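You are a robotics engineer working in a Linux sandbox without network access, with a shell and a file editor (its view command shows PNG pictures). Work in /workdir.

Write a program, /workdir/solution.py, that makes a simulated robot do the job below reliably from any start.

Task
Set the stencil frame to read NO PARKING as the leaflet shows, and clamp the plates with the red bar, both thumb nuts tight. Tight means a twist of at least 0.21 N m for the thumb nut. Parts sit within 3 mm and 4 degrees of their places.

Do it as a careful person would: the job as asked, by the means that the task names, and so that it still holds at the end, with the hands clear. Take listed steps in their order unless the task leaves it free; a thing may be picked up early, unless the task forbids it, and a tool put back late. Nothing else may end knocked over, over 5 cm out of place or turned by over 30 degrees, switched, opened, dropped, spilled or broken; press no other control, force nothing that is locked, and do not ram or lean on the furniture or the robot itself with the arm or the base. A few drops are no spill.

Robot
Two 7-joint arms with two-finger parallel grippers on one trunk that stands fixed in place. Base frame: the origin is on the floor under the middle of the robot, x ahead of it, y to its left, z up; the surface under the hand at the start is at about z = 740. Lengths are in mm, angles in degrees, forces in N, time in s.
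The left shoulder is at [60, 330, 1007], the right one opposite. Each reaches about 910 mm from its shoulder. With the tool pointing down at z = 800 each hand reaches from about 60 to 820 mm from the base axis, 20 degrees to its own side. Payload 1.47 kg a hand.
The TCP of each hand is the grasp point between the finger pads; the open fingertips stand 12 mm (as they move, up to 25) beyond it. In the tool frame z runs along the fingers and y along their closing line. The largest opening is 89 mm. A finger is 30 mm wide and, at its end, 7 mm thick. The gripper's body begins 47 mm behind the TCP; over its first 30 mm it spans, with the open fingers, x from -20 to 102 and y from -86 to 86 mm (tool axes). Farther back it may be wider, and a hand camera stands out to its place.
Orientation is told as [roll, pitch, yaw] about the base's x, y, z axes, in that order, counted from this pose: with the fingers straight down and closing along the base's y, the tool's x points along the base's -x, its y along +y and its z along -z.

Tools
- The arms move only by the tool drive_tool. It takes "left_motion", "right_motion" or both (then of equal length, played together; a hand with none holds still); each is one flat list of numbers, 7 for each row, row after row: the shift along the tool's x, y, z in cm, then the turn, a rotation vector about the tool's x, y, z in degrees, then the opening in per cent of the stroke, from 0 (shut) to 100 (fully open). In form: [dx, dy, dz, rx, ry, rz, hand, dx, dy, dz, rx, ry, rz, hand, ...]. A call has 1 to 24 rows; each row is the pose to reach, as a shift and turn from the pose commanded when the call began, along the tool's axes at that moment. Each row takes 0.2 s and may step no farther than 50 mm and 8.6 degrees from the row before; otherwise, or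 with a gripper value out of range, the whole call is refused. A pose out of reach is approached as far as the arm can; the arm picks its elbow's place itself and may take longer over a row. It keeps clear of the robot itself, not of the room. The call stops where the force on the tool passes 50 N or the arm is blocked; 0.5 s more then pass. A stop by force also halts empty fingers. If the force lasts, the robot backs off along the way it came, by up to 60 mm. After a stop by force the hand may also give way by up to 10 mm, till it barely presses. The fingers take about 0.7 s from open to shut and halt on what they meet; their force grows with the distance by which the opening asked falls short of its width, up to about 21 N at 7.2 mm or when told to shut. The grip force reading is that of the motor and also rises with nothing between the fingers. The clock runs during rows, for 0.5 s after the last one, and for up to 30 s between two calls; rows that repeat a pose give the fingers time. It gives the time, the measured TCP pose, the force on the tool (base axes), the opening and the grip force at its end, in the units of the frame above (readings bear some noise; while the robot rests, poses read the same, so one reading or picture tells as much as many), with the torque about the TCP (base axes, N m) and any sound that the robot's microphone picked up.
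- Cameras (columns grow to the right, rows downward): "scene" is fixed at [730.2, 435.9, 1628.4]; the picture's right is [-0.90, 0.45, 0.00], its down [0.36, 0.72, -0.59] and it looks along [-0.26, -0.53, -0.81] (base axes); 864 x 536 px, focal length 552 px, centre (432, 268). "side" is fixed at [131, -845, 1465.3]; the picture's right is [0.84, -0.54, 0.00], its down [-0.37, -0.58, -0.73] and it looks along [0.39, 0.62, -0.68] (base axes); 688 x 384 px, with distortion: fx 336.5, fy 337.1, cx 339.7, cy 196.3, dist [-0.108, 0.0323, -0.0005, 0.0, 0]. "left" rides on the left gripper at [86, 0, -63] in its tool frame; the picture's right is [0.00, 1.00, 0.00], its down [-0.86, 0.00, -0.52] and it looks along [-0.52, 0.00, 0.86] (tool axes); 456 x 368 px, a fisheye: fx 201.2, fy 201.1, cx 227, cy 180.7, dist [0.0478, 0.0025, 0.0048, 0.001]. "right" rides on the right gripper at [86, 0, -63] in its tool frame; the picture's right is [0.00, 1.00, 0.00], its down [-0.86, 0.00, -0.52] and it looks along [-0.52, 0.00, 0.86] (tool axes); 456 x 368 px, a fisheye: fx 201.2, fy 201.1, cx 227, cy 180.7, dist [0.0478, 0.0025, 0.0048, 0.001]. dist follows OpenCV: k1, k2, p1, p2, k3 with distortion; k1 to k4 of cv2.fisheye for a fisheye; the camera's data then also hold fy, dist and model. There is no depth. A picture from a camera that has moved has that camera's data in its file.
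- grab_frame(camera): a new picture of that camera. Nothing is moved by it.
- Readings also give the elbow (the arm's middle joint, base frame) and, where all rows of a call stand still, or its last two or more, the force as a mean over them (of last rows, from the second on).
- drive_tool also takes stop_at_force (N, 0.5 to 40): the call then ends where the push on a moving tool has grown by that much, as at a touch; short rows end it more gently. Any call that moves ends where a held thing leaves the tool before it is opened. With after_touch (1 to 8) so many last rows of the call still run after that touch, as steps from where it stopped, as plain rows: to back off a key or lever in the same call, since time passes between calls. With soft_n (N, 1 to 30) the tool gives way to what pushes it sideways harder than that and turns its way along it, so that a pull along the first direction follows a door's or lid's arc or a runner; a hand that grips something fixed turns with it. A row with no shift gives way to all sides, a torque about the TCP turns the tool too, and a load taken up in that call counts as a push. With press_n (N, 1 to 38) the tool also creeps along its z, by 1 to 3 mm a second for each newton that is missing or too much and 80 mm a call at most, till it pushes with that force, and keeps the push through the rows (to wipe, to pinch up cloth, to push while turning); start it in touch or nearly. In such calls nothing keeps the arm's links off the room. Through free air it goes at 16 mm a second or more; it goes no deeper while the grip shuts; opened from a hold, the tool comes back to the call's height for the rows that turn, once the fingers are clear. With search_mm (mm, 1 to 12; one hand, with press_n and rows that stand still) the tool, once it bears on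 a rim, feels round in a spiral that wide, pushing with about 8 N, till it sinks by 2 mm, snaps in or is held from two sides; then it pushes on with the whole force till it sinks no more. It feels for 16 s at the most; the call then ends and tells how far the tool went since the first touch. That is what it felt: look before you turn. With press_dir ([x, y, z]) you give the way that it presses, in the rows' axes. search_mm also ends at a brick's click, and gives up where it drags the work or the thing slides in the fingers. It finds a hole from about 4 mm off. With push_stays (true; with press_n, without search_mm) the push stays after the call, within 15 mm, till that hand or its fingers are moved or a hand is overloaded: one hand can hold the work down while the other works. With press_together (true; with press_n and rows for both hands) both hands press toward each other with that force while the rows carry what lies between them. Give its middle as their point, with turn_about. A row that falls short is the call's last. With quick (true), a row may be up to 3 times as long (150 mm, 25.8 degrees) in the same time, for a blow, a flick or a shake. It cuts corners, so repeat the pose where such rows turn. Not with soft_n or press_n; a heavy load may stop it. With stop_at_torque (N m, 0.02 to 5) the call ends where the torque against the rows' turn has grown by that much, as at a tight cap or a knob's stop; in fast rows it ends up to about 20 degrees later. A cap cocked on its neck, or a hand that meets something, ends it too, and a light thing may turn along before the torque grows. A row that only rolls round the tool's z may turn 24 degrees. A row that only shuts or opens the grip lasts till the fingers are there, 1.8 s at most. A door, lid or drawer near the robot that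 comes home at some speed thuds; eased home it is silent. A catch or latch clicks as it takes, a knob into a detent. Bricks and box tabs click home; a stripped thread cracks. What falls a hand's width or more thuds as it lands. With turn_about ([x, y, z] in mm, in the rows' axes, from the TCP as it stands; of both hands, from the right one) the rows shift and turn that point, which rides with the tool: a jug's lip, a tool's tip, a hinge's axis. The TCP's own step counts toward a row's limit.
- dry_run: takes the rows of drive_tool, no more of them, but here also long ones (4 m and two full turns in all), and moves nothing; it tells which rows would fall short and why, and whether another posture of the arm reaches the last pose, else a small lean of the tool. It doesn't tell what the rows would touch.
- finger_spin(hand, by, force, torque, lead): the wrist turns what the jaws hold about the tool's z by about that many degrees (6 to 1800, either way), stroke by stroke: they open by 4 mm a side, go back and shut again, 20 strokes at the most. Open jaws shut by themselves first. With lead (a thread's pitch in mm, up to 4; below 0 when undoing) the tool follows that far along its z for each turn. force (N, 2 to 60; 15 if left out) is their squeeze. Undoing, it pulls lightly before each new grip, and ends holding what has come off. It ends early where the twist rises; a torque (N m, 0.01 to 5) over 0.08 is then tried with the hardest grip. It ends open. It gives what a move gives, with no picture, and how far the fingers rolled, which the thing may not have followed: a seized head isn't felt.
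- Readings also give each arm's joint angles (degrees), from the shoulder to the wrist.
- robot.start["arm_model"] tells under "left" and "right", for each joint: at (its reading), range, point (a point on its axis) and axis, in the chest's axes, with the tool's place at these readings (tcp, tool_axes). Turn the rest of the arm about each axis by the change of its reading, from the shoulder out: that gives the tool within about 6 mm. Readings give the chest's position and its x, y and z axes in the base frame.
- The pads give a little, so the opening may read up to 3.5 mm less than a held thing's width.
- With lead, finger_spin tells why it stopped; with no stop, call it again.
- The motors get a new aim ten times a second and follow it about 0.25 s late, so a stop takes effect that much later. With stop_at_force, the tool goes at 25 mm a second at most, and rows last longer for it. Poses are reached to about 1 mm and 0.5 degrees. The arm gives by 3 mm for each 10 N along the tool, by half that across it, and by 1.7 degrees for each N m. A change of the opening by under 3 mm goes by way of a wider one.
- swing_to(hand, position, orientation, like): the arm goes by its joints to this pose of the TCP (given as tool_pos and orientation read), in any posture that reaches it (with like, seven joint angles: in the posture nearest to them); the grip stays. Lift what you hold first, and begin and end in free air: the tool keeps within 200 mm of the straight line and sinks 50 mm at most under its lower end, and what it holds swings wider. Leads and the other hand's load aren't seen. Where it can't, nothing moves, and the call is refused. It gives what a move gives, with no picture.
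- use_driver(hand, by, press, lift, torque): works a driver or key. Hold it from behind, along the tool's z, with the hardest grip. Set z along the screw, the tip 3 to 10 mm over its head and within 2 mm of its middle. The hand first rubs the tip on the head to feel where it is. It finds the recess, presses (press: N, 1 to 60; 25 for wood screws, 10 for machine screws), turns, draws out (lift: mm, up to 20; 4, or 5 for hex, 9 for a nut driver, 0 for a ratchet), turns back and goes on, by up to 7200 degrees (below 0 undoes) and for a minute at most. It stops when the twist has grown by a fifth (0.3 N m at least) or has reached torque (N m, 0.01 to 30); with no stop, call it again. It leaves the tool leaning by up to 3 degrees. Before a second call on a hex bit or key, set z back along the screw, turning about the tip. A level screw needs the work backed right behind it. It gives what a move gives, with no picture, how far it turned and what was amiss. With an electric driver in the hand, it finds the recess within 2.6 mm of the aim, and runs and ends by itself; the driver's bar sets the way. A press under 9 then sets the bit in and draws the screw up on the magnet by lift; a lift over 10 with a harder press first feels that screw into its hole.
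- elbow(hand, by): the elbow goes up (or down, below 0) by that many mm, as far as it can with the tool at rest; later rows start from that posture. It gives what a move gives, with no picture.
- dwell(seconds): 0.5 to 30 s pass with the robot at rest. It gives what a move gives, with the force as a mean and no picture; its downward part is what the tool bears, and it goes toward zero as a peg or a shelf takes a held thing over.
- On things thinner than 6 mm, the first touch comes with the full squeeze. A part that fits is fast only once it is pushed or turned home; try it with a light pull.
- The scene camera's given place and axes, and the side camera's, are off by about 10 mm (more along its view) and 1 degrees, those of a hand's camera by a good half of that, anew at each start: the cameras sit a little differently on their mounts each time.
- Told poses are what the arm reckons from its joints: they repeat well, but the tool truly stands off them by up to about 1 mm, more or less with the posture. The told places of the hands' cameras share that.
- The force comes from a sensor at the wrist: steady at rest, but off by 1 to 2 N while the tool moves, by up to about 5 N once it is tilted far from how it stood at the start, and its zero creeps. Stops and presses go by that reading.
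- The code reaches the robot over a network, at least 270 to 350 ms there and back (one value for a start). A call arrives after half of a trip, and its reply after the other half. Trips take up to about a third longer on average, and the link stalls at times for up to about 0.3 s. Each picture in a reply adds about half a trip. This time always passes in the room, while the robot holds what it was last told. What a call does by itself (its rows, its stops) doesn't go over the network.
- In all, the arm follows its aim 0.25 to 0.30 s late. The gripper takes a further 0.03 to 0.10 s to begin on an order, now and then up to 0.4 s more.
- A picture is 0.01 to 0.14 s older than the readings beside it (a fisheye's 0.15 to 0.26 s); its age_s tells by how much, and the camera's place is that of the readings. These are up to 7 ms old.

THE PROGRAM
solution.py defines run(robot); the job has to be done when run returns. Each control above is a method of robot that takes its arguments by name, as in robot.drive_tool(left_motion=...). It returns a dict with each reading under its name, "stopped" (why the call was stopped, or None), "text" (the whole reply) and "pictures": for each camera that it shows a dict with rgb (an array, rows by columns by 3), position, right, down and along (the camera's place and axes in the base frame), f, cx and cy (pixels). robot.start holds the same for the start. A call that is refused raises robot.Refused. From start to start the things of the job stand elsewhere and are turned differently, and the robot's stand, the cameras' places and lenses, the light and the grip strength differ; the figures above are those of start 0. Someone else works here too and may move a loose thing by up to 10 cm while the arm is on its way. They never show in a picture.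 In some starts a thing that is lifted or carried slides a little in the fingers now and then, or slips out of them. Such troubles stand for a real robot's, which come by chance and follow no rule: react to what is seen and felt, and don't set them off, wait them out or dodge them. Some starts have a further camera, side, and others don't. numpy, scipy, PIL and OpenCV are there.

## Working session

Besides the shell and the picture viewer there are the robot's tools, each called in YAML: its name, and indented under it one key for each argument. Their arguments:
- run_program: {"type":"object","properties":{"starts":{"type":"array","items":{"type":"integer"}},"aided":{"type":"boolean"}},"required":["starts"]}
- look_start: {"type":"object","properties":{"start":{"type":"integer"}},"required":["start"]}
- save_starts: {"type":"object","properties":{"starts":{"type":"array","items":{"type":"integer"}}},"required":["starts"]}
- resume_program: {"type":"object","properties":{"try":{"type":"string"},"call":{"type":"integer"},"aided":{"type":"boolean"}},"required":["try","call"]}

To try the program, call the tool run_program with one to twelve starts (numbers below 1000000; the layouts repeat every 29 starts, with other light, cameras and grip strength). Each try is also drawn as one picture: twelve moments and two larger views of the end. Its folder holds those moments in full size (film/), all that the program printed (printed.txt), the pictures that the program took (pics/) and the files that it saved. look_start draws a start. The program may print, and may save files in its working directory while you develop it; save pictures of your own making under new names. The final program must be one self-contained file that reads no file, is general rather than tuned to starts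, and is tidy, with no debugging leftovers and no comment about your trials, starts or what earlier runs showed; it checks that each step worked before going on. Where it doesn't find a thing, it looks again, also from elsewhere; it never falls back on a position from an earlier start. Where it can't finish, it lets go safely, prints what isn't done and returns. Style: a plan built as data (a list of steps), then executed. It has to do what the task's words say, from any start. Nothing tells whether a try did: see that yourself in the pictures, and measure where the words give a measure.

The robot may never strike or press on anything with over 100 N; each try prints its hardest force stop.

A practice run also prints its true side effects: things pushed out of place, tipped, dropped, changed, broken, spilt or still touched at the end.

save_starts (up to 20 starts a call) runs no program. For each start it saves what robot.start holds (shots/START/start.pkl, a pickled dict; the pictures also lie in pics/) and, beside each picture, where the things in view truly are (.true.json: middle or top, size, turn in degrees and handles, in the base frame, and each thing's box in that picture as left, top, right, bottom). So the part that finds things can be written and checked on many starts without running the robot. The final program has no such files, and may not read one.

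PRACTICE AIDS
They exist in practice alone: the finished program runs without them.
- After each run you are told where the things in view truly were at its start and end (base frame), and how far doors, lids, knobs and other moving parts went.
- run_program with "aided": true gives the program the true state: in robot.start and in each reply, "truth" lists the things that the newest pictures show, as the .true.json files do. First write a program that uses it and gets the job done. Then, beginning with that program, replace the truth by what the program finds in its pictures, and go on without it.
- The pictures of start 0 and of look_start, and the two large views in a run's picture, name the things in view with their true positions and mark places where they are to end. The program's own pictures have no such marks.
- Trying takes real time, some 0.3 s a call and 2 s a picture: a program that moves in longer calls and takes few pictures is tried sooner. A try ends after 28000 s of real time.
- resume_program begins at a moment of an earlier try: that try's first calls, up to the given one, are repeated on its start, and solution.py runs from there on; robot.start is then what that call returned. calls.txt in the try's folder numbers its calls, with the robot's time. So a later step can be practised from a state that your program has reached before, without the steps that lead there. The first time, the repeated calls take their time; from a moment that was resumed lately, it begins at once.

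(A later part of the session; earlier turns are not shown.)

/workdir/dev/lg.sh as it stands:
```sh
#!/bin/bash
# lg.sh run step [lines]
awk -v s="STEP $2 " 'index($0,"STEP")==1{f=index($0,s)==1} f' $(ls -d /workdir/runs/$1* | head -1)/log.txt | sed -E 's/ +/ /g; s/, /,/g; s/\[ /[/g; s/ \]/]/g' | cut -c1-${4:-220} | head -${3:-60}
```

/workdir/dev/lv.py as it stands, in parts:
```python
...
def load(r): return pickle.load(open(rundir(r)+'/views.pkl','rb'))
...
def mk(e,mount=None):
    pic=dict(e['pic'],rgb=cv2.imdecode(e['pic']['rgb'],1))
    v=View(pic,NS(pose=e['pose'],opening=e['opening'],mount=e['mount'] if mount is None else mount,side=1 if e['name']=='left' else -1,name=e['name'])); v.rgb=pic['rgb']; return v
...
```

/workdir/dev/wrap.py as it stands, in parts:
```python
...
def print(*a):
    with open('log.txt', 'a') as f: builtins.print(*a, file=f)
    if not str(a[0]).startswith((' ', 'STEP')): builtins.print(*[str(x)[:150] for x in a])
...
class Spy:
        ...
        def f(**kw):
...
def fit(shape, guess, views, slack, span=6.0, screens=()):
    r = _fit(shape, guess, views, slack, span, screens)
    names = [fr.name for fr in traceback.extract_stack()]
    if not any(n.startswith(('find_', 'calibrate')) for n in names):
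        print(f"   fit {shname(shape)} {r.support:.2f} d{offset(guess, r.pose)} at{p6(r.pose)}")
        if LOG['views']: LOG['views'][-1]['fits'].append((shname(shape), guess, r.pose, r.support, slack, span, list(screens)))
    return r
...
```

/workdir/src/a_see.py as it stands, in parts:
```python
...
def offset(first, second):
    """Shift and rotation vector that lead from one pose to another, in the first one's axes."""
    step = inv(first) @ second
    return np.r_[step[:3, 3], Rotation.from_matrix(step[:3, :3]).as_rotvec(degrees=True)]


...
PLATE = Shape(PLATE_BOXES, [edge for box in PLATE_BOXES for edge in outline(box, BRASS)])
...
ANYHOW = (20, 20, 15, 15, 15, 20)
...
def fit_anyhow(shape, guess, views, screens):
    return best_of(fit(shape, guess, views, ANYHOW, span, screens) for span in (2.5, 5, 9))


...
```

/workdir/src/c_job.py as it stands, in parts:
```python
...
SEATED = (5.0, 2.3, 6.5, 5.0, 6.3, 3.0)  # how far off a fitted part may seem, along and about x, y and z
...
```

```bash
cd /workdir/dev; ls ../runs | sed 's/_.*//' | uniq -c | tr '\n' ' '; cat wrap.py | head -90; cat > t40.py <<'E'
from lv import *
from multiprocessing import Pool
def one(d):
    r=d.split('/')[-1]
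    try: L=load(r)
    except Exception: return []
    out=[]
    for i,e in enumerate(L):
        w=e['who']
        if w not in('set_plate','check_text'): continue
        F=[f for f in e['fits'] if f[0]=='PLATE' and tuple(f[4])==ANYHOW]
        if not F: continue
        v=mk(e)
        for k in range(0,len(F) if w=='check_text' else 3,3):
            goal,scr=F[k][1],F[k][6]
            scr=[(p,PLATE.boxes if np.shape(b)==np.shape(PLATE.boxes) and np.allclose(b,PLATE.boxes) else b) for p,b in scr]
            a=fit_anyhow(PLATE,goal,[v],scr)
            res=[a]+[fit(PLATE,goal,[v],s,2.5,scr) for s in ((2,2,0.3,0.15,0.15,2),(2,2,1,0.5,0.5,2),(1,0.5,0.3,0.3,0.3,1))]
            out.append((f'{r[:3]}_{r[9:]}:{i}:{k//3}',w,[np.r_[f.support,offset(goal,f.pose)] for f in res]))
    return out
if __name__=='__main__':
    R=sum(Pool(2).map(one,sorted(glob.glob('/workdir/runs/016*')+glob.glob('/workdir/runs/020*')+glob.glob('/workdir/runs/027*'))),[])
    pickle.dump(R,open('/tmp/t40.pkl','wb')); print(len(R))
E
time python3 t40.py
```

```text
      1 003       1 004       1 005       1 007       1 008       2 009       3 010       8 011       1 012       1 013      12 014      12 015      12 016       1 017       1 018       1 019      12 020      12 027 

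# ==== development wrapper
import pickle, time, os, sys, traceback
np.set_printoptions(precision=2, suppress=True, linewidth=200)
RESUME = @RESUME@
import builtins
def print(*a):
    with open('log.txt', 'a') as f: builtins.print(*a, file=f)
    if not str(a[0]).startswith((' ', 'STEP')): builtins.print(*[str(x)[:150] for x in a])
LOG = dict(views=[], calls=0, clock=0.0)
SH = dict(PLATE=PLATE, BAR=BAR, NUT=NUT, FRAME=FRAME, LEAFLET=LEAFLET)
def shname(s): return [k for k, v in SH.items() if v is s][0] if any(v is s for v in SH.values()) else 'FRAME'
def p6(w): return np.r_[w[:3, 3], Rotation.from_matrix(w[:3, :3]).as_euler('xyz', degrees=True)]
class Spy:
    def __init__(s, r): s.r = r; s.start = r.start; s.Refused = r.Refused
    def __getattr__(s, name):
        def f(**kw):
            LOG['calls'] += 1
            rep = getattr(s.r, name)(**kw)
            LOG['clock'] = rep.get('clock', LOG['clock'])
            who = [fr.name for fr in traceback.extract_stack()[-6:-1] if fr.name not in ('call', 'drive', 'carry_out', 'run', 'g', 'look')]
            if name != 'grab_frame':
                hs = [h for h in ('left', 'right') if h + '_motion' in kw or kw.get('hand') == h]
                print(f"  c{LOG['calls']} t{LOG['clock']} {name[:5]} {'>'.join(who[-3:])}", *[f"{h[0]} {rep[h+'_tool_pos']} {rep[h+'_orientation']} F{rep[h+'_wrist_force']} T{rep[h+'_torque']} o{rep[h+'_opening']}/{rep[h+'_finger_force']} q{np.round(rep[h+'_joint angles']).astype(int)}" for h in hs], ('STOP ' + str(rep['stopped']).replace('the force on the tool changed by as much as was asked','touch').split('; the commanded')[0]) if rep['stopped'] else '')
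                extra = [l for l in rep['text'].split('\n') if not l.startswith(('left_', 'right_', 'clock', 'chest', 'left joints', 'right joints', 'stopped in'))]
                if extra: print('   TEXT', ' | '.join(extra))
            return rep
        return f
_look = Hands.look
def look(self, arm):
    rep = self.robot.grab_frame(camera=arm.name); pic = rep['pictures'][arm.name]
    LOG['views'].append(dict(pic=pic, name=arm.name, pose=arm.pose, opening=arm.opening, mount=arm.mount, truth=rep.get('truth'), call=LOG['calls'], who=sys._getframe(1).f_code.co_name, fits=[]))
    print(f"  c{LOG['calls']} view {len(LOG['views'])-1} {arm.name} {LOG['views'][-1]['who']}")
    return View(pic, arm)
Hands.look = look
_ra = Arm.reckon_aim
def ra(self, path, stopped):
    e = p6(self.pose @ DOWN) - p6(path[-1] @ DOWN); print(f"   miss {self.name[0]} {e}"); _ra(self, path, stopped)
Arm.reckon_aim = ra
_fit = fit
def fit(shape, guess, views, slack, span=6.0, screens=()):
    r = _fit(shape, guess, views, slack, span, screens)
    names = [fr.name for fr in traceback.extract_stack()]
    if not any(n.startswith(('find_', 'calibrate')) for n in names):
        print(f"   fit {shname(shape)} {r.support:.2f} d{offset(guess, r.pose)} at{p6(r.pose)}")
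        if LOG['views']: LOG['views'][-1]['fits'].append((shname(shape), guess, r.pose, r.support, slack, span, list(screens)))
    return r
_cal = calibrate
def calibrate(arm, views, near):
    r = _cal(arm, views, near); print(f"   calibrate {arm.name} {r.support:.2f} at{p6(r.pose)} near{p6(near)}"); return r
def state(job):
    P = lambda p: (p.name, shname(p.shape), p.pose)
    return dict(frame=job.frame, leaflet=job.leaflet, loose=[P(p) for p in job.loose], fitted={k: P(p) for k, p in job.fitted.items()}, mounts=[a.mount for a in job.arms], grips=[a.grip for a in job.arms], calls=LOG['calls'])
def run(robot):
    job = Job(Spy(robot)); first = 0; states = {}; t0 = time.time()
    if RESUME:
        first = RESUME[1]; s = pickle.load(open(f'/workdir/runs/{RESUME[0]}/states.pkl', 'rb'))[first]
        P = lambda t: Part(t[0], SH[t[1]], t[2])
        job.frame, job.leaflet, job.loose, job.fitted = s['frame'], s['leaflet'], [P(t) for t in s['loose']], {k: P(t) for k, t in s['fitted'].items()}
        for a, m, g in zip(job.arms, s['mounts'], s['grips']): a.mount, a.grip = m, g
        LOG['calls'] = s['calls']
    try:
        if 'explore' in globals(): return explore(job)
        for number, step in list(enumerate(PLAN, 1))[max(0, first - 1):]:
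            states[number] = state(job)
            print(f"STEP {number} {step[0]} after call {LOG['calls']} t={LOG['clock']} real={time.time()-t0:.0f}")
            if not carry_out(job, *step):
                print('GAVE UP'); break
            if number == 1:
                print(' mounts', *[offset(CAMERA_MOUNT, a.mount) for a in job.arms]); print(' frame', p6(job.frame), 'leaflet', p6(job.leaflet))
                print(' parts', [(p.name, *np.round(p6(p.pose)[[0, 1, 5]]).astype(int).tolist()) for p in job.loose])
        else:
            states[len(PLAN) + 1] = state(job); print(f"ALL DONE calls {LOG['calls']} t={LOG['clock']} real={time.time()-t0:.0f}")
    finally:
        pickle.dump(states, open('states.pkl', 'wb'))
        for v in LOG['views']: v['pic'] = dict(v['pic'], rgb=cv2.imencode('.png', np.asarray(v['pic']['rgb']))[1])
        pickle.dump(LOG['views'], open('views.pkl', 'wb'))
699
real	0m36.002s
user	1m4.570s
sys	0m0.443s
```

```bash
cd /workdir/dev; cat > t41.py <<'E'
from lv import *
R=pickle.load(open('/tmp/t40.pkl','rb'))
for w in ('set_plate','check_text'):
    A=np.array([r[2] for r in R if r[1]==w]); print(w,len(A))
    for k in (1,2,3): print(' gap',k,np.percentile(A[:,0,0]-A[:,k,0],[2,10,50,90,95,98]),'sup',np.percentile(A[:,k,0],[2,5,10,50]))
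    for n,ww,a in R:
        if ww==w and (np.any(np.abs(a[0][1:])>0.8*np.array(SEATED)) or a[0][0]<.7 or a[0][0]-a[2][0]>.2): print(n,a[0].round(2),'|',[round(x[0],2) for x in a[1:]],a[2][1:].round(1))
E
python3 t41.py
```

```text
set_plate 359
 gap 1 [-0.05 -0.02  0.    0.1   0.16  0.22] sup [0.71 0.78 0.84 0.98]
 gap 2 [-0.04 -0.02  0.    0.05  0.08  0.11] sup [0.84 0.86 0.88 1.  ]
 gap 3 [-0.06 -0.02  0.    0.07  0.11  0.21] sup [0.73 0.82 0.87 1.  ]
016_290:42:0 [ 1.    1.39  2.22  7.85  4.48  0.98 -0.19] | [np.float64(0.56), np.float64(0.9), np.float64(0.57)] [-0.   0.9  1.8 -0.5  0.1  0.2]
016_5:16:0 [ 0.95 -0.25 -3.34  3.35 -3.29  0.55 -1.65] | [np.float64(0.65), np.float64(0.65), np.float64(0.3)] [-1.7  1.5  0.2 -0.1 -0.  -0.5]
016_5:34:0 [ 0.94 -0.76  1.92  0.8   0.9   6.49 -1.21] | [np.float64(0.87), np.float64(0.87), np.float64(0.81)] [-2.1  1.7  0.7 -0.   0.1 -0.8]
020_583:32:0 [ 0.91  0.12  1.95  4.45  1.98 -0.47 -0.05] | [np.float64(0.61), np.float64(0.84), np.float64(0.62)] [-0.1  1.3  1.5 -0.5 -0.1  0. ]
020_584:66:0 [ 0.96  4.45  0.92 12.29  2.85  0.09 -0.01] | [np.float64(0.82), np.float64(0.85), np.float64(0.84)] [ 0.6  0.9  0.6 -0.2 -0.2  0.2]
027_32:37:0 [ 0.93 -1.61  1.85  4.52  1.17  3.29 -0.03] | [np.float64(0.77), np.float64(0.88), np.float64(0.85)] [ 0.5  1.3  0.8 -0.1  0.1 -1. ]
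027_32:40:0 [ 0.96  4.88  1.89 11.79  1.43 -1.42  0.48] | [np.float64(0.77), np.float64(0.83), np.float64(0.77)] [-0.8  1.6  0.5 -0.1 -0.  -0.1]
027_32:50:0 [ 0.89  6.12  1.83 12.79  2.86 -0.42  0.12] | [np.float64(0.84), np.float64(1.0), np.float64(1.0)] [ 0.6  1.5  1.2 -0.3 -0.   0.4]
027_63:18:0 [ 0.81  3.2   0.25  4.04  5.48 -0.8  -3.58] | [np.float64(0.81), np.float64(0.82), np.float64(0.81)] [ 0.6  0.2  0.4  0.1 -0.1  0.3]
027_63:47:0 [ 0.98  1.97  2.29  3.44 -0.78 -1.4   0.24] | [np.float64(0.95), np.float64(0.95), np.float64(0.95)] [ 0.3 -0.   0.5  0.1  0.2 -0.2]
027_7078:44:0 [ 0.98  2.18  1.75  5.63  2.36 -1.34  0.44] | [np.float64(0.77), np.float64(0.94), np.float64(0.77)] [ 0.5  0.8  1.7 -0.5 -0.2  1.1]
027_7096:41:0 [ 0.91  1.67  2.43  4.64  2.07 -2.82  0.24] | [np.float64(0.89), np.float64(0.9), np.float64(0.92)] [-0.5  0.3  0.2  0.1 -0.1  0.6]
027_7114:27:0 [ 0.94  1.34  0.08  5.22  3.87  2.1  -0.75] | [np.float64(0.78), np.float64(0.84), np.float64(0.78)] [ 0.4 -0.3  1.1 -0.3  0.   0.3]
check_text 340
 gap 1 [-0.04 -0.02  0.    0.03  0.06  0.15] sup [0.77 0.9  0.92 0.98]
 gap 2 [-0.04 -0.01  0.    0.03  0.04  0.08] sup [0.86 0.9  0.92 0.98]
 gap 3 [-0.04 -0.02  0.    0.03  0.05  0.14] sup [0.79 0.89 0.92 0.98]
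016_5:48:1 [ 0.92 -1.88  3.33  5.31  4.71  5.65 -0.22] | [np.float64(0.0), np.float64(0.0), np.float64(0.0)] [ 0.  0.  0.  0. -0.  0.]
027_63:56:2 [ 0.98 -0.6   1.08  4.42  4.63  0.93  0.61] | [np.float64(0.9), np.float64(0.9), np.float64(0.9)] [ 0.   0.6 -0.2  0.1  0.  -0.2]
```

```bash
cd /workdir/dev; ./lg.sh 027_start32 11 400 170 | grep -v "miss \|TEXT" | grep -v "follow\|move>" | head -120
```

```text
STEP 11 set plate 10,'G' after call 153 t=319.0 real=603
 c155 view 38 right pick
 fit PLATE 1.00 d[-1.43 0.27 -0.17 0.04 -0.02 -0.38] at[608.9 -133.61 739.82 0.04 -0.02 123.48]
 fit PLATE 0.76 d[1.37 -0.48 -0.05 -0. 0.02 -0.31] at[608.7 -133.69 739.94 -0. 0.02 -56.45]
 fit PLATE 0.74 d[0.98 -0.47 0.58 -0.07 0.63 -0.34] at[608.49 -133.36 740.57 -0.08 0.63 -56.48]
 fit PLATE 0.74 d[0.99 -0.47 0.57 -0.07 0.62 -0.34] at[608.49 -133.37 740.56 -0.07 0.62 -56.48]
 fit PLATE 0.74 d[0.99 -0.47 0.57 -0.06 0.62 -0.33] at[608.49 -133.37 740.55 -0.06 0.62 -56.47]
 fit PLATE 0.74 d[-0.4 0. 0.65 -0.1 0.62 -0.04] at[608.48 -133.35 740.59 -0.1 0.64 -56.49]
 fit PLATE 0.74 d[-0.39 0. 0.63 -0.1 0.61 -0.04] at[608.49 -133.36 740.57 -0.11 0.64 -56.49]
 fit PLATE 0.74 d[-0.38 0. 0.61 -0.08 0.6 -0.03] at[608.5 -133.37 740.55 -0.08 0.63 -56.48]
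 c156 t325.8 drive pick>take>lower r [572.6,-157.9,773.2] [-0.1,0.2,-56.4] F[0.0,-0.1,0.0] T[0.01,-0.01,-0.02] o22.0/0.1 q[2 31 18 111 -14 40 -96] 
 c157 t327.5 drive pick>take>set_grip r [572.7,-157.9,773.1] [0.0,0.2,-56.5] F[0.0,-0.4,-0.1] T[0.04,0.01,-0.03] o2.8/25.4 q[2 31 18 111 -14 40 -96] 
 c161 view 39 right carry
 fit PLATE 0.85 d[1.83 -0.55 2.22 0.33 -0.05 0.09] at[450.08 -299.41 791.74 0.51 -0.19 -91.53]
 fit PLATE 0.87 d[1.83 -0.56 2.24 0.3 -0.01 0.1] at[450.07 -299.41 791.75 0.49 -0.15 -91.51]
 fit PLATE 0.85 d[1.83 -0.56 2.24 0.3 0.01 0.1] at[450.07 -299.41 791.76 0.49 -0.13 -91.51]
 fit FRAME 0.89 d[-1.68 -0.45 0.09 -0. 0.02 -0.09] at[455.55 -66.27 740.09 -0. 0.02 -91.44]
 fit FRAME 0.89 d[-1.68 -0.45 0.09 -0. 0.02 -0.09] at[455.56 -66.27 740.09 -0. 0.02 -91.45]
 c164 t341.9 drive feel_for_pocket>touch_down>lower r [494.7,-294.3,783.9] [0.2,0.0,88.5] F[0.4,-0.3,-0.2] T[0.05,0.0,-0.03] o2.8/24.9 q[16 13 -11 136 4 32 93] STOP stopp
 c166 t345.6 drive feel_for_pocket>touch_down>lower r [494.3,-296.3,778.0] [0.2,0.1,88.5] F[-0.2,-0.2,0.3] T[0.0,-0.04,-0.01] o2.8/25.3 q[16 14 -11 136 5 31 92] STOP stop
 c167 t347.1 drive set_plate>let_go>set_grip r [494.3,-296.3,778.0] [0.2,0.1,88.5] F[0.1,-0.1,0.1] T[0.01,0.01,-0.02] o14.0/0.1 q[16 14 -11 136 5 31 92] 
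 c169 view 40 right set_plate
 fit PLATE 0.95 d[1.68 2.12 3.45 1.49 -3.39 0.48] at[451.84 -297.44 747.98 1.48 -3.38 -91.01]
 fit PLATE 0.88 d[0.93 2.01 7.53 1.39 11.64 0.69] at[451.75 -296.68 752.06 1.47 11.64 -90.6]
 fit PLATE 0.96 d[4.88 1.89 11.79 1.43 -1.42 0.48] at[451.53 -300.63 756.32 1.42 -1.41 -90.99]
set plate 10,'G': the plate does not lie in its pocket
 c172 view 41 right pick
 fit PLATE 0.89 d[-0.24 -0.27 -0.11 0.04 0. 0.77] at[451.26 -300.38 756.21 0.04 0. -90.22]
 fit PLATE 0.95 d[0.41 0.08 0.51 0.26 -0.51 -0.02] at[451.59 -301.03 756.84 1.68 -1.92 -91.02]
 fit PLATE 0.95 d[0.41 0.08 0.51 0.26 -0.5 -0.03] at[451.59 -301.03 756.84 1.68 -1.91 -91.03]
 fit PLATE 0.95 d[0.41 0.08 0.51 0.27 -0.49 -0.03] at[451.59 -301.02 756.85 1.69 -1.9 -91.03]
 fit PLATE 0.95 d[0.8 0.33 1.27 2.47 -1.52 -1.02] at[451.59 -301.18 757.48 2.52 -1.5 -91.27]
 fit PLATE 0.95 d[0.79 0.33 1.27 2.45 -1.52 -1.01] at[451.59 -301.18 757.48 2.5 -1.5 -91.26]
 fit PLATE 0.95 d[0.64 0.33 0.64 1.64 -1.91 -0.79] at[451.59 -301.03 756.85 1.69 -1.9 -91.03]
 fit PLATE 0.64 d[0.17 0.13 0.01 -0.01 0. 0.7] at[451.4 -300.45 756.33 -0.01 0. 89.72]
 fit PLATE 0.62 d[-0.51 -0.05 1.09 -1.46 0.84 -0.35] at[451.55 -301.1 757.42 -2.89 2.23 88.64]
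 fit PLATE 0.68 d[-0.94 -0.02 -0.89 -0.91 5.85 -0.15] at[451.56 -301.59 755.45 -2.35 7.25 88.67]
 fit PLATE 0.82 d[8.04 -0.15 -16.76 -1.37 -3.96 -0.32] at[452.23 -293.01 739.38 -2.79 -2.56 88.85]
 fit PLATE 0.68 d[-1.14 -0.16 -0.87 -2.27 7.26 -0.9] at[451.56 -301.59 755.46 -2.35 7.24 88.67]
 fit PLATE 0.68 d[-1.13 -0.16 -0.9 -2.26 7.26 -0.9] at[451.56 -301.58 755.44 -2.33 7.24 88.67]
 fit PLATE 0.82 d[7.45 -0.79 -16.96 -2.88 -2.58 -0.96] at[452.23 -293. 739.37 -2.86 -2.6 88.82]
 c174 view 42 right look_round
set plate 10,'G': the part does not lie where it was seen
 c176 view 43 right pick
 fit PLATE 0.75 d[-3.03 0.69 0. 0.03 0. -0.27] at[452.05 -291.78 739.96 0.03 0. -90.98]
 fit PLATE 0.77 d[-2.7 0.74 0.12 0.33 -1.11 -0.32] at[452.1 -292.11 740.08 0.34 -1.12 -91.03]
 fit PLATE 0.93 d[1.59 0.64 6.54 0.33 -4.72 -0.28] at[451.94 -296.4 746.5 0.35 -4.73 -91.]
 fit PLATE 0.89 d[5.1 0.52 15.06 0.25 -1.14 -0.36] at[451.77 -299.91 755.02 0.26 -1.14 -91.07]
 fit PLATE 0.75 d[-0.14 0.07 -0.58 0.32 -0.67 -0.04] at[452.12 -291.64 739.38 0.35 -0.67 -91.02]
 fit PLATE 0.93 d[4.09 -0.03 6.68 0.27 -2.47 -0.07] at[451.95 -295.87 746.64 0.3 -2.47 -91.06]
 fit PLATE 0.89 d[8.13 -0.13 15.06 0.23 -1.15 -0.09] at[451.77 -299.91 755.02 0.26 -1.15 -91.07]
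 fit PLATE 0.60 d[3.03 -0.73 -0. -0. -0. -0.19] at[452.09 -291.78 739.96 -0. -0. 89.1]
 fit PLATE 0.51 d[-0.29 -1.36 -4. 10.8 1.79 -0.05] at[452.68 -295.11 735.96 10.79 1.79 89.41]
 fit PLATE 0.90 d[4.48 -0.79 -2.6 -0.56 -0.4 -0.47] at[452.18 -290.33 737.35 -0.57 -0.39 88.83]
 fit PLATE 0.55 d[-17.29 -8.71 13.03 36.49 2.73 -0.36] at[459.81 -312.19 753. 36.5 2.66 89.79]
 fit PLATE 0.90 d[1.44 -0.05 -2.59 -0.65 -0.42 -0.32] at[452.17 -290.33 737.37 -0.65 -0.43 88.79]
 fit PLATE 0.90 d[1.46 -0.05 -2.66 -0.43 -0.37 -0.21] at[452.17 -290.31 737.3 -0.43 -0.37 88.89]
 fit PLATE 0.90 d[1.45 -0.05 -2.61 -0.61 -0.41 -0.3] at[452.17 -290.33 737.35 -0.61 -0.41 88.8]
 c177 t367.7 drive pick>take>lower r [495.0,-296.0,780.6] [-0.2,-0.3,89.0] F[0.0,-0.1,0.0] T[0.02,-0.03,-0.02] o21.6/0.1 q[17 13 -12 136 6 31 91] 
 c178 t369.4 drive pick>take>set_grip r [494.5,-296.0,780.5] [-0.1,-0.3,88.9] F[-1.7,-0.2,0.3] T[0.06,0.02,-0.06] o2.8/24.9 q[17 13 -12 136 6 31 91] 
set plate 10,'G': the move was stopped: stopped in row 1 (right hand): the held thing left the tool; the commanded pose is now the measured one
 c182 view 44 right pick
 fit PLATE 0.56 d[-2.69 2.03 0.01 -0. 0. -0.31] at[453.97 -293.5 740.01 -0. 0. -91.23]
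 fit PLATE 0.57 d[-1.35 0.5 -1.81 -5.13 0.27 -0.89] at[452.42 -294.82 738.19 -5.13 0.23 -91.81]
 fit PLATE 0.58 d[-1.88 -0.45 -5.79 -9.6 0.74 -1.19] at[451.49 -294.27 734.21 -9.61 0.63 -92.16]
 fit PLATE 0.56 d[-2.03 -0.82 -7.96 -12.98 -0.31 -0.66] at[451.12 -294.12 732.04 -12.98 -0.39 -91.53]
 fit PLATE 0.94 d[0.21 -0.29 3.12 -0.55 -0.59 0.01] at[453.68 -293.71 743.14 -0.55 -0.59 -91.22]
 fit PLATE 0.91 d[1.33 0.11 5.83 2.25 1.02 -1.2] at[454.06 -294.84 745.84 2.24 1.04 -92.41]
 fit PLATE 0.89 d[1.48 0.12 6.12 2.6 1.12 -1.26] at[454.06 -294.98 746.13 2.59 1.15 -92.47]
 fit PLATE 0.72 d[2.22 -2.31 0.03 0. -0. -1.02] at[454.25 -293.98 740.03 0. -0. 88.06]
 fit PLATE 0.46 d[0.62 -0.79 -3.9 9.9 0.99 -0.57] at[452.7 -295.55 736.1 9.9 1.03 88.61]
 fit PLATE 0.47 d[-1.9 -1.76 -2.5 9.47 -5.7 -4.74] at[453.64 -298.09 737.5 9.72 -5.28 83.88]
 fit PLATE 0.42 d[0.73 -4.41 -3.96 28.35 2.27 1.01] at[456.32 -295.5 736.04 28.38 1.94 90.61]
 fit PLATE 0.72 d[-0.08 0.14 0.08 -0.78 -0.97 -0.73] at[454.1 -294.05 740.11 -0.77 -0.98 87.34]
 fit PLATE 0.52 d[-4.47 0.43 -2.5 9.9 -6.52 -4.11] at[453.66 -298.43 737.54 10.17 -6.13 83.39]
 fit PLATE 0.57 d[-0.11 1.33 -3.8 11.22 14.27 8.5] at[452.91 -294.04 736.24 12.47 13.27 98.09]
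 c183 t383.5 drive pick>take>lower r [497.6,-295.4,777.8] [0.7,-4.3,88.9] F[0.1,-0.2,0.6] T[0.01,0.03,-0.03] o22.0/0.2 q[15 14 -11 135 14 32 83] STOP stopped in row 11 (r
set plate 10,'G': the fingers met something
 c186 view 45 right pick
 fit PLATE 0.94 d[0.1 0.15 0.06 -0.01 -0. 1.4] at[453.83 -293.81 743.2 -0.01 -0. -89.82]
 fit PLATE 0.61 d[-0.22 -0.43 -0.03 -0.01 0.01 2.06] at[454.11 -293.94 743.11 -0.01 0.01 90.84]
 fit PLATE 0.78 d[0.5 -0.31 -1.55 -5.46 -0.2 -0.66] at[453.99 -293.23 741.58 -4.92 0.37 88.13]
 fit PLATE 0.84 d[-0.54 -0.54 1.91 -11.56 -3.39 -3.59] at[454.23 -294.24 745.04 -10.95 -3.11 85.52]
 fit PLATE 0.84 d[-0.59 -0.56 2. -11.67 -3.42 -3.62] at[454.25 -294.29 745.13 -11.05 -3.14 85.5]
 fit PLATE 0.76 d[0.72 0.1 -1.4 -5.19 0.21 -2.86] at[454. -293.22 741.71 -5.2 0.09 87.98]
 fit PLATE 0.86 d[-0.36 -0.12 2.06 -11.26 -2.66 -5.66] at[454.24 -294.3 745.17 -11.13 -3.18 85.47]
 fit PLATE 0.86 d[-0.36 -0.13 2.07 -11.26 -2.64 -5.66] at[454.24 -294.3 745.17 -11.14 -3.17 85.46]
 c187 t396.6 drive pick>take>lower r [497.3,-295.2,778.1] [0.3,-5.0,90.0] F[0.0,0.0,0.5] T[-0.01,0.03,-0.02] o22.0/0.1 q[15 14 -11 135 15 32 81] STOP stopped in row 11 (r
set plate 10,'G': the fingers met something
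 c190 view 46 right pick
 fit PLATE 0.84 d[-0.05 -0.24 -0.07 0.01 -0. -1.61] at[453.58 -293.76 743.13 0.01 -0. -91.43]
 fit PLATE 0.86 d[-0.19 -0.11 -1.18 -1.6 -1.48 -0.65] at[453.71 -293.63 742.02 -1.6 -1.49 -90.45]
 fit PLATE 0.84 d[-0.34 -0.18 -1.72 -2.3 -2.01 -0.32] at[453.64 -293.48 741.48 -2.3 -2.02 -90.1]
 fit PLATE 0.88 d[3.34 0.25 7.95 8.79 3.64 -4.67] at[454.08 -297.15 751.15 8.64 3.97 -94.2]
 fit PLATE 0.89 d[1.11 0.7 2.23 1.8 0.58 -0.39] at[454.25 -294.88 745.36 1.81 0.59 -91.81]
 fit PLATE 0.89 d[1.11 0.7 2.23 1.78 0.59 -0.4] at[454.26 -294.88 745.36 1.79 0.6 -91.82]
 fit PLATE 0.89 d[1.14 0.71 2.36 2.05 0.76 -0.46] at[454.27 -294.92 745.49 2.05 0.76 -91.88]
 fit PLATE 0.66 d[-0.06 0.31 0.04 0.01 0. -0.21] at[453.52 -293.88 743.24 0.01 0. 89.97]
 fit PLATE 0.72 d[1.4 0.19 -4.48 0.67 2.96 -0.18] at[453.63 -292.41 738.72 0.67 2.96 90.02]
 fit PLATE 0.78 d[1.16 0.26 -2.12 -5.72 -1.18 -3.57] at[453.57 -292.66 741.08 -5.68 -1.35 86.67]
 fit PLATE 0.80 d[1.01 0.24 -1.75 -6.47 -1.42 -3.86] at[453.58 -292.8 741.45 -6.41 -1.63 86.4]
 fit PLATE 0.72 d[1.47 -0.11 -4.49 0.59 2.96 0.03] at[453.64 -292.41 738.74 0.6 2.96 90.02]
 fit PLATE 0.78 d[1.29 -0.02 -2.35 -5.41 -1.09 -3.27] at[453.54 -292.59 740.89 -5.38 -1.24 86.76]
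 fit PLATE 0.80 d[1.1 -0.05 -1.82 -6.41 -1.41 -3.63] at[453.58 -292.78 741.42 -6.35 -1.61 86.43]
 c191 t409.7 drive pick>take>lower r [497.0,-295.7,778.1] [0.1,-4.9,88.6] F[0.3,-0.3,0.5] T[0.01,0.03,-0.01] o22.0/0.1 q[15 14 -11 135 15 31 83] STOP stopped in row 11 (r
set plate 10,'G': the fingers met something
 c194 view 47 right pick
 fit PLATE 0.96 d[-0.06 0.22 0.13 -0.02 -0. 1.54] at[453.81 -293.7 743.26 -0.02 -0. -89.9]
 fit PLATE 0.69 d[-0.03 -1.39 -0.11 -0.01 0.01 2.42] at[454.97 -293.82 743.01 -0.01 0.01 90.99]
 fit PLATE 0.84 d[0.66 -0.78 -1.55 -3.12 0.97 0.12] at[454.39 -293.12 741.58 -3.13 0.97 88.66]
 fit PLATE 0.84 d[0.76 -0.79 -1.52 -3.15 0.58 0.05] at[454.39 -293.02 741.61 -3.16 0.58 88.6]
 fit PLATE 0.84 d[0.78 -0.78 -1.49 -3.23 0.43 -0.] at[454.38 -293. 741.64 -3.24 0.44 88.55]
 fit PLATE 0.84 d[0.72 0.58 -1.41 -3.17 0.96 -2.34] at[454.38 -293.11 741.61 -3.2 0.91 88.63]
 fit PLATE 0.84 d[0.81 0.58 -1.39 -3.21 0.62 -2.4] at[454.38 -293.03 741.63 -3.23 0.56 88.57]
 fit PLATE 0.84 d[0.82 0.57 -1.41 -3.15 0.62 -2.38] at[454.39 -293.02 741.6 -3.17 0.56 88.59]
 c195 t422.6 drive pick>take>lower r [497.4,-294.6,778.1] [0.1,-4.9,89.8] F[0.0,0.0,0.5] T[0.01,0.01,-0.02] o22.0/0.2 q[15 14 -11 135 14 32 82] STOP stopped in row 11 (ri
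set plate 10,'G': the fingers met something
 c198 view 48 right pick
 fit PLATE 0.81 d[0.69 -0.19 0.33 -0.06 0. -1.63] at[453.62 -294.39 743.6 -0.06 0. -91.53]
 fit PLATE 0.82 d[2.68 0.06 5.87 5.93 3.02 -3.92] at[453.88 -296.39 749.13 5.81 3.21 -93.66]
```

```bash
cd /workdir/dev; ./lg.sh 027_start584 9 400 150 | grep -v "miss \|TEXT" | grep -v "follow\|move>" | grep -v "fit PLATE 0.[0-7]" | head -50; python3 lv.py 027_start584 34 36
```

```text
STEP 9 set plate 8,'I' after call 137 t=283.1 real=567
 c139 view 31 right pick
 fit PLATE 0.97 d[1.57 -1.06 -0.01 0.01 -0.01 1.16] at[384.72 -483.94 740.03 0.01 -0.01 119.51]
 c140 t292.8 drive pick>take>lower r [347.5,-505.7,772.4] [-0.2,-0.1,119.4] F[-0.2,0.2,0.5] T[-0.04,-0.04,-0.01] o22.1/0.0 q[-19 0 -12 156 0 24 29] 
 c141 t294.5 drive pick>take>set_grip r [347.4,-505.6,772.5] [-0.2,-0.1,119.4] F[0.1,0.3,0.7] T[-0.01,0.04,0.01] o2.8/25.1 q[-19 0 -12 156 0 24 29] 
set plate 8,'I': the move was stopped: stopped in row 20 (right hand): the held thing left the tool; the commanded pose is now the measured one
 c146 view 32 right pick
 c148 view 33 right look_round
set plate 8,'I': the part does not lie where it was seen
 c150 view 34 right pick
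 fit PLATE 0.83 d[0.97 -0.22 0.17 -0.02 -0.03 -1.82] at[471.72 -374.68 749.82 -0.02 -0.03 -148.28]
 fit PLATE 0.88 d[1.45 -0.9 -0.88 -6.98 -1.79 -3.16] at[470.97 -374.42 748.71 -3.16 -1.75 -149.64]
 fit PLATE 0.86 d[1.82 -0.98 -1.58 -7.56 -2.56 -3.41] at[470.65 -374.6 748.01 -3.71 -2.53 -149.88]
 fit PLATE 0.86 d[1.83 -0.99 -1.59 -7.54 -2.56 -3.41] at[470.63 -374.59 747.99 -3.69 -2.53 -149.87]
 fit PLATE 0.88 d[0.85 -0.62 -1.8 -3.72 -2.44 -1.63] at[470.67 -374.6 748.02 -3.71 -2.52 -149.83]
 fit PLATE 0.84 d[0.84 -0.6 -1.76 -3.69 -2.42 -1.66] at[470.69 -374.61 748.06 -3.68 -2.5 -149.86]
 fit PLATE 0.86 d[0.88 -0.63 -1.81 -3.71 -2.45 -1.66] at[470.64 -374.61 748.01 -3.7 -2.53 -149.87]
 c151 t328.8 drive pick>take>lower r [494.1,-412.0,801.7] [0.0,-0.2,-148.5] F[-0.7,0.0,1.5] T[-0.03,-0.04,0.01] o21.6/0.0 q[-7 11 -4 134 1 35 -43] STO
set plate 8,'I': the fingers met something
 c154 view 35 right pick
 fit PLATE 0.82 d[-0.25 -0.19 0.01 0. -0.01 0.46] at[471.83 -374.39 749.83 0. -0.01 -147.82]
 fit PLATE 0.99 d[0.03 -0.31 0.41 -2.01 -2.43 -0.42] at[471.53 -374.43 750.23 -2.02 -2.46 -148.66]
 fit PLATE 0.99 d[0.03 -0.31 0.4 -2.01 -2.42 -0.43] at[471.53 -374.43 750.22 -2.03 -2.45 -148.67]
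 fit PLATE 0.99 d[0.06 -0.3 0.36 -2.07 -2.48 -0.46] at[471.51 -374.45 750.18 -2.09 -2.52 -148.7]
 fit PLATE 0.99 d[0.25 -0.13 0.43 -1.95 -2.51 -0.75] at[471.54 -374.41 750.26 -1.94 -2.53 -148.53]
 fit PLATE 0.99 d[0.28 -0.12 0.39 -2.05 -2.44 -0.88] at[471.52 -374.43 750.22 -2.03 -2.46 -148.66]
 fit PLATE 0.99 d[0.31 -0.11 0.35 -2.12 -2.52 -0.92] at[471.51 -374.46 750.18 -2.1 -2.54 -148.7]
 c155 t342.3 drive pick>take>lower r [495.3,-412.3,801.3] [-2.2,-2.4,-148.9] F[-0.8,0.5,1.5] T[-0.05,-0.05,0.02] o21.6/0.0 q[-7 13 -4 131 1 40 -43] ST
set plate 8,'I': the fingers met something
 c158 view 36 right pick
 fit PLATE 0.82 d[0.01 -0.72 0.03 0. -0.02 1.02] at[471.15 -373.82 750.27 0. -0.02 -147.64]
 fit PLATE 0.86 d[-0.08 0.02 1.03 1.01 0.48 0.69] at[471.67 -374.42 751.26 -1.04 -1.97 -147.98]
 fit PLATE 0.92 d[0.31 -0.7 0.34 1.43 -0.08 0.88] at[470.92 -374. 750.61 -0.63 -2.52 -147.77]
 fit PLATE 0.93 d[0.32 -0.67 0.32 1.31 -0.06 0.83] at[470.93 -374.03 750.58 -0.75 -2.5 -147.83]
 fit PLATE 0.92 d[0.25 0.02 0.42 -0.52 -2.47 -0.1] at[470.95 -373.97 750.69 -0.52 -2.49 -147.72]
 fit PLATE 0.92 d[0.26 0.02 0.38 -0.57 -2.47 -0.11] at[470.94 -373.98 750.65 -0.57 -2.49 -147.73]
 fit PLATE 0.92 d[0.29 0.07 0.33 -0.72 -2.48 -0.2] at[470.94 -374.03 750.6 -0.71 -2.49 -147.82]
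 c159 t355.1 drive pick>take>lower r [495.3,-411.1,801.7] [-0.9,-2.4,-147.8] F[-1.0,0.3,1.4] T[-0.03,-0.08,0.01] o21.6/0.1 q[-7 12 -3 132 0 38 -42] ST
set plate 8,'I': the fingers met something
 c162 view 37 right pick
 fit PLATE 0.87 d[-0.56 0.54 -0.01 0.01 -0.01 0.2] at[471.69 -374.19 750.57 0.01 -0.01 -147.63]
 fit PLATE 0.89 d[0.4 0.27 -1.25 -1.3 -0.61 0.1] at[470.69 -374.49 749.35 -2.06 -3.11 -147.71]
 fit PLATE 0.89 d[0.4 0.27 -1.22 -1.29 -0.55 0.03] at[470.68 -374.49 749.38 -2.04 -3.05 -147.78]
 fit PLATE 0.89 d[0.39 0.27 -1.24 -1.3 -0.6 0.09] at[470.69 -374.49 749.36 -2.05 -3.09 -147.72]
 fit PLATE 0.89 d[0.98 -0.29 -1.16 -2.02 -3.04 -0.15] at[470.7 -374.47 749.41 -2. -3.06 -147.73]
 fit PLATE 0.89 d[1. -0.28 -1.2 -2.07 -2.99 -0.21] at[470.69 -374.49 749.37 -2.05 -3. -147.79]
 fit PLATE 0.89 d[0.98 -0.27 -1.17 -2.01 -3.04 -0.13] at[470.71 -374.49 749.41 -1.99 -3.05 -147.71]
 c163 t368.2 drive pick>take>lower r [494.7,-411.1,801.8] [0.0,-0.4,-147.9] F[-0.4,0.1,1.6] T[-0.02,0.0,0.01] o21.6/0.1 q[-7 11 -3 134 1 35 -43] STOP 
set plate 8,'I': the fingers met something
 c166 view 38 right pick
```

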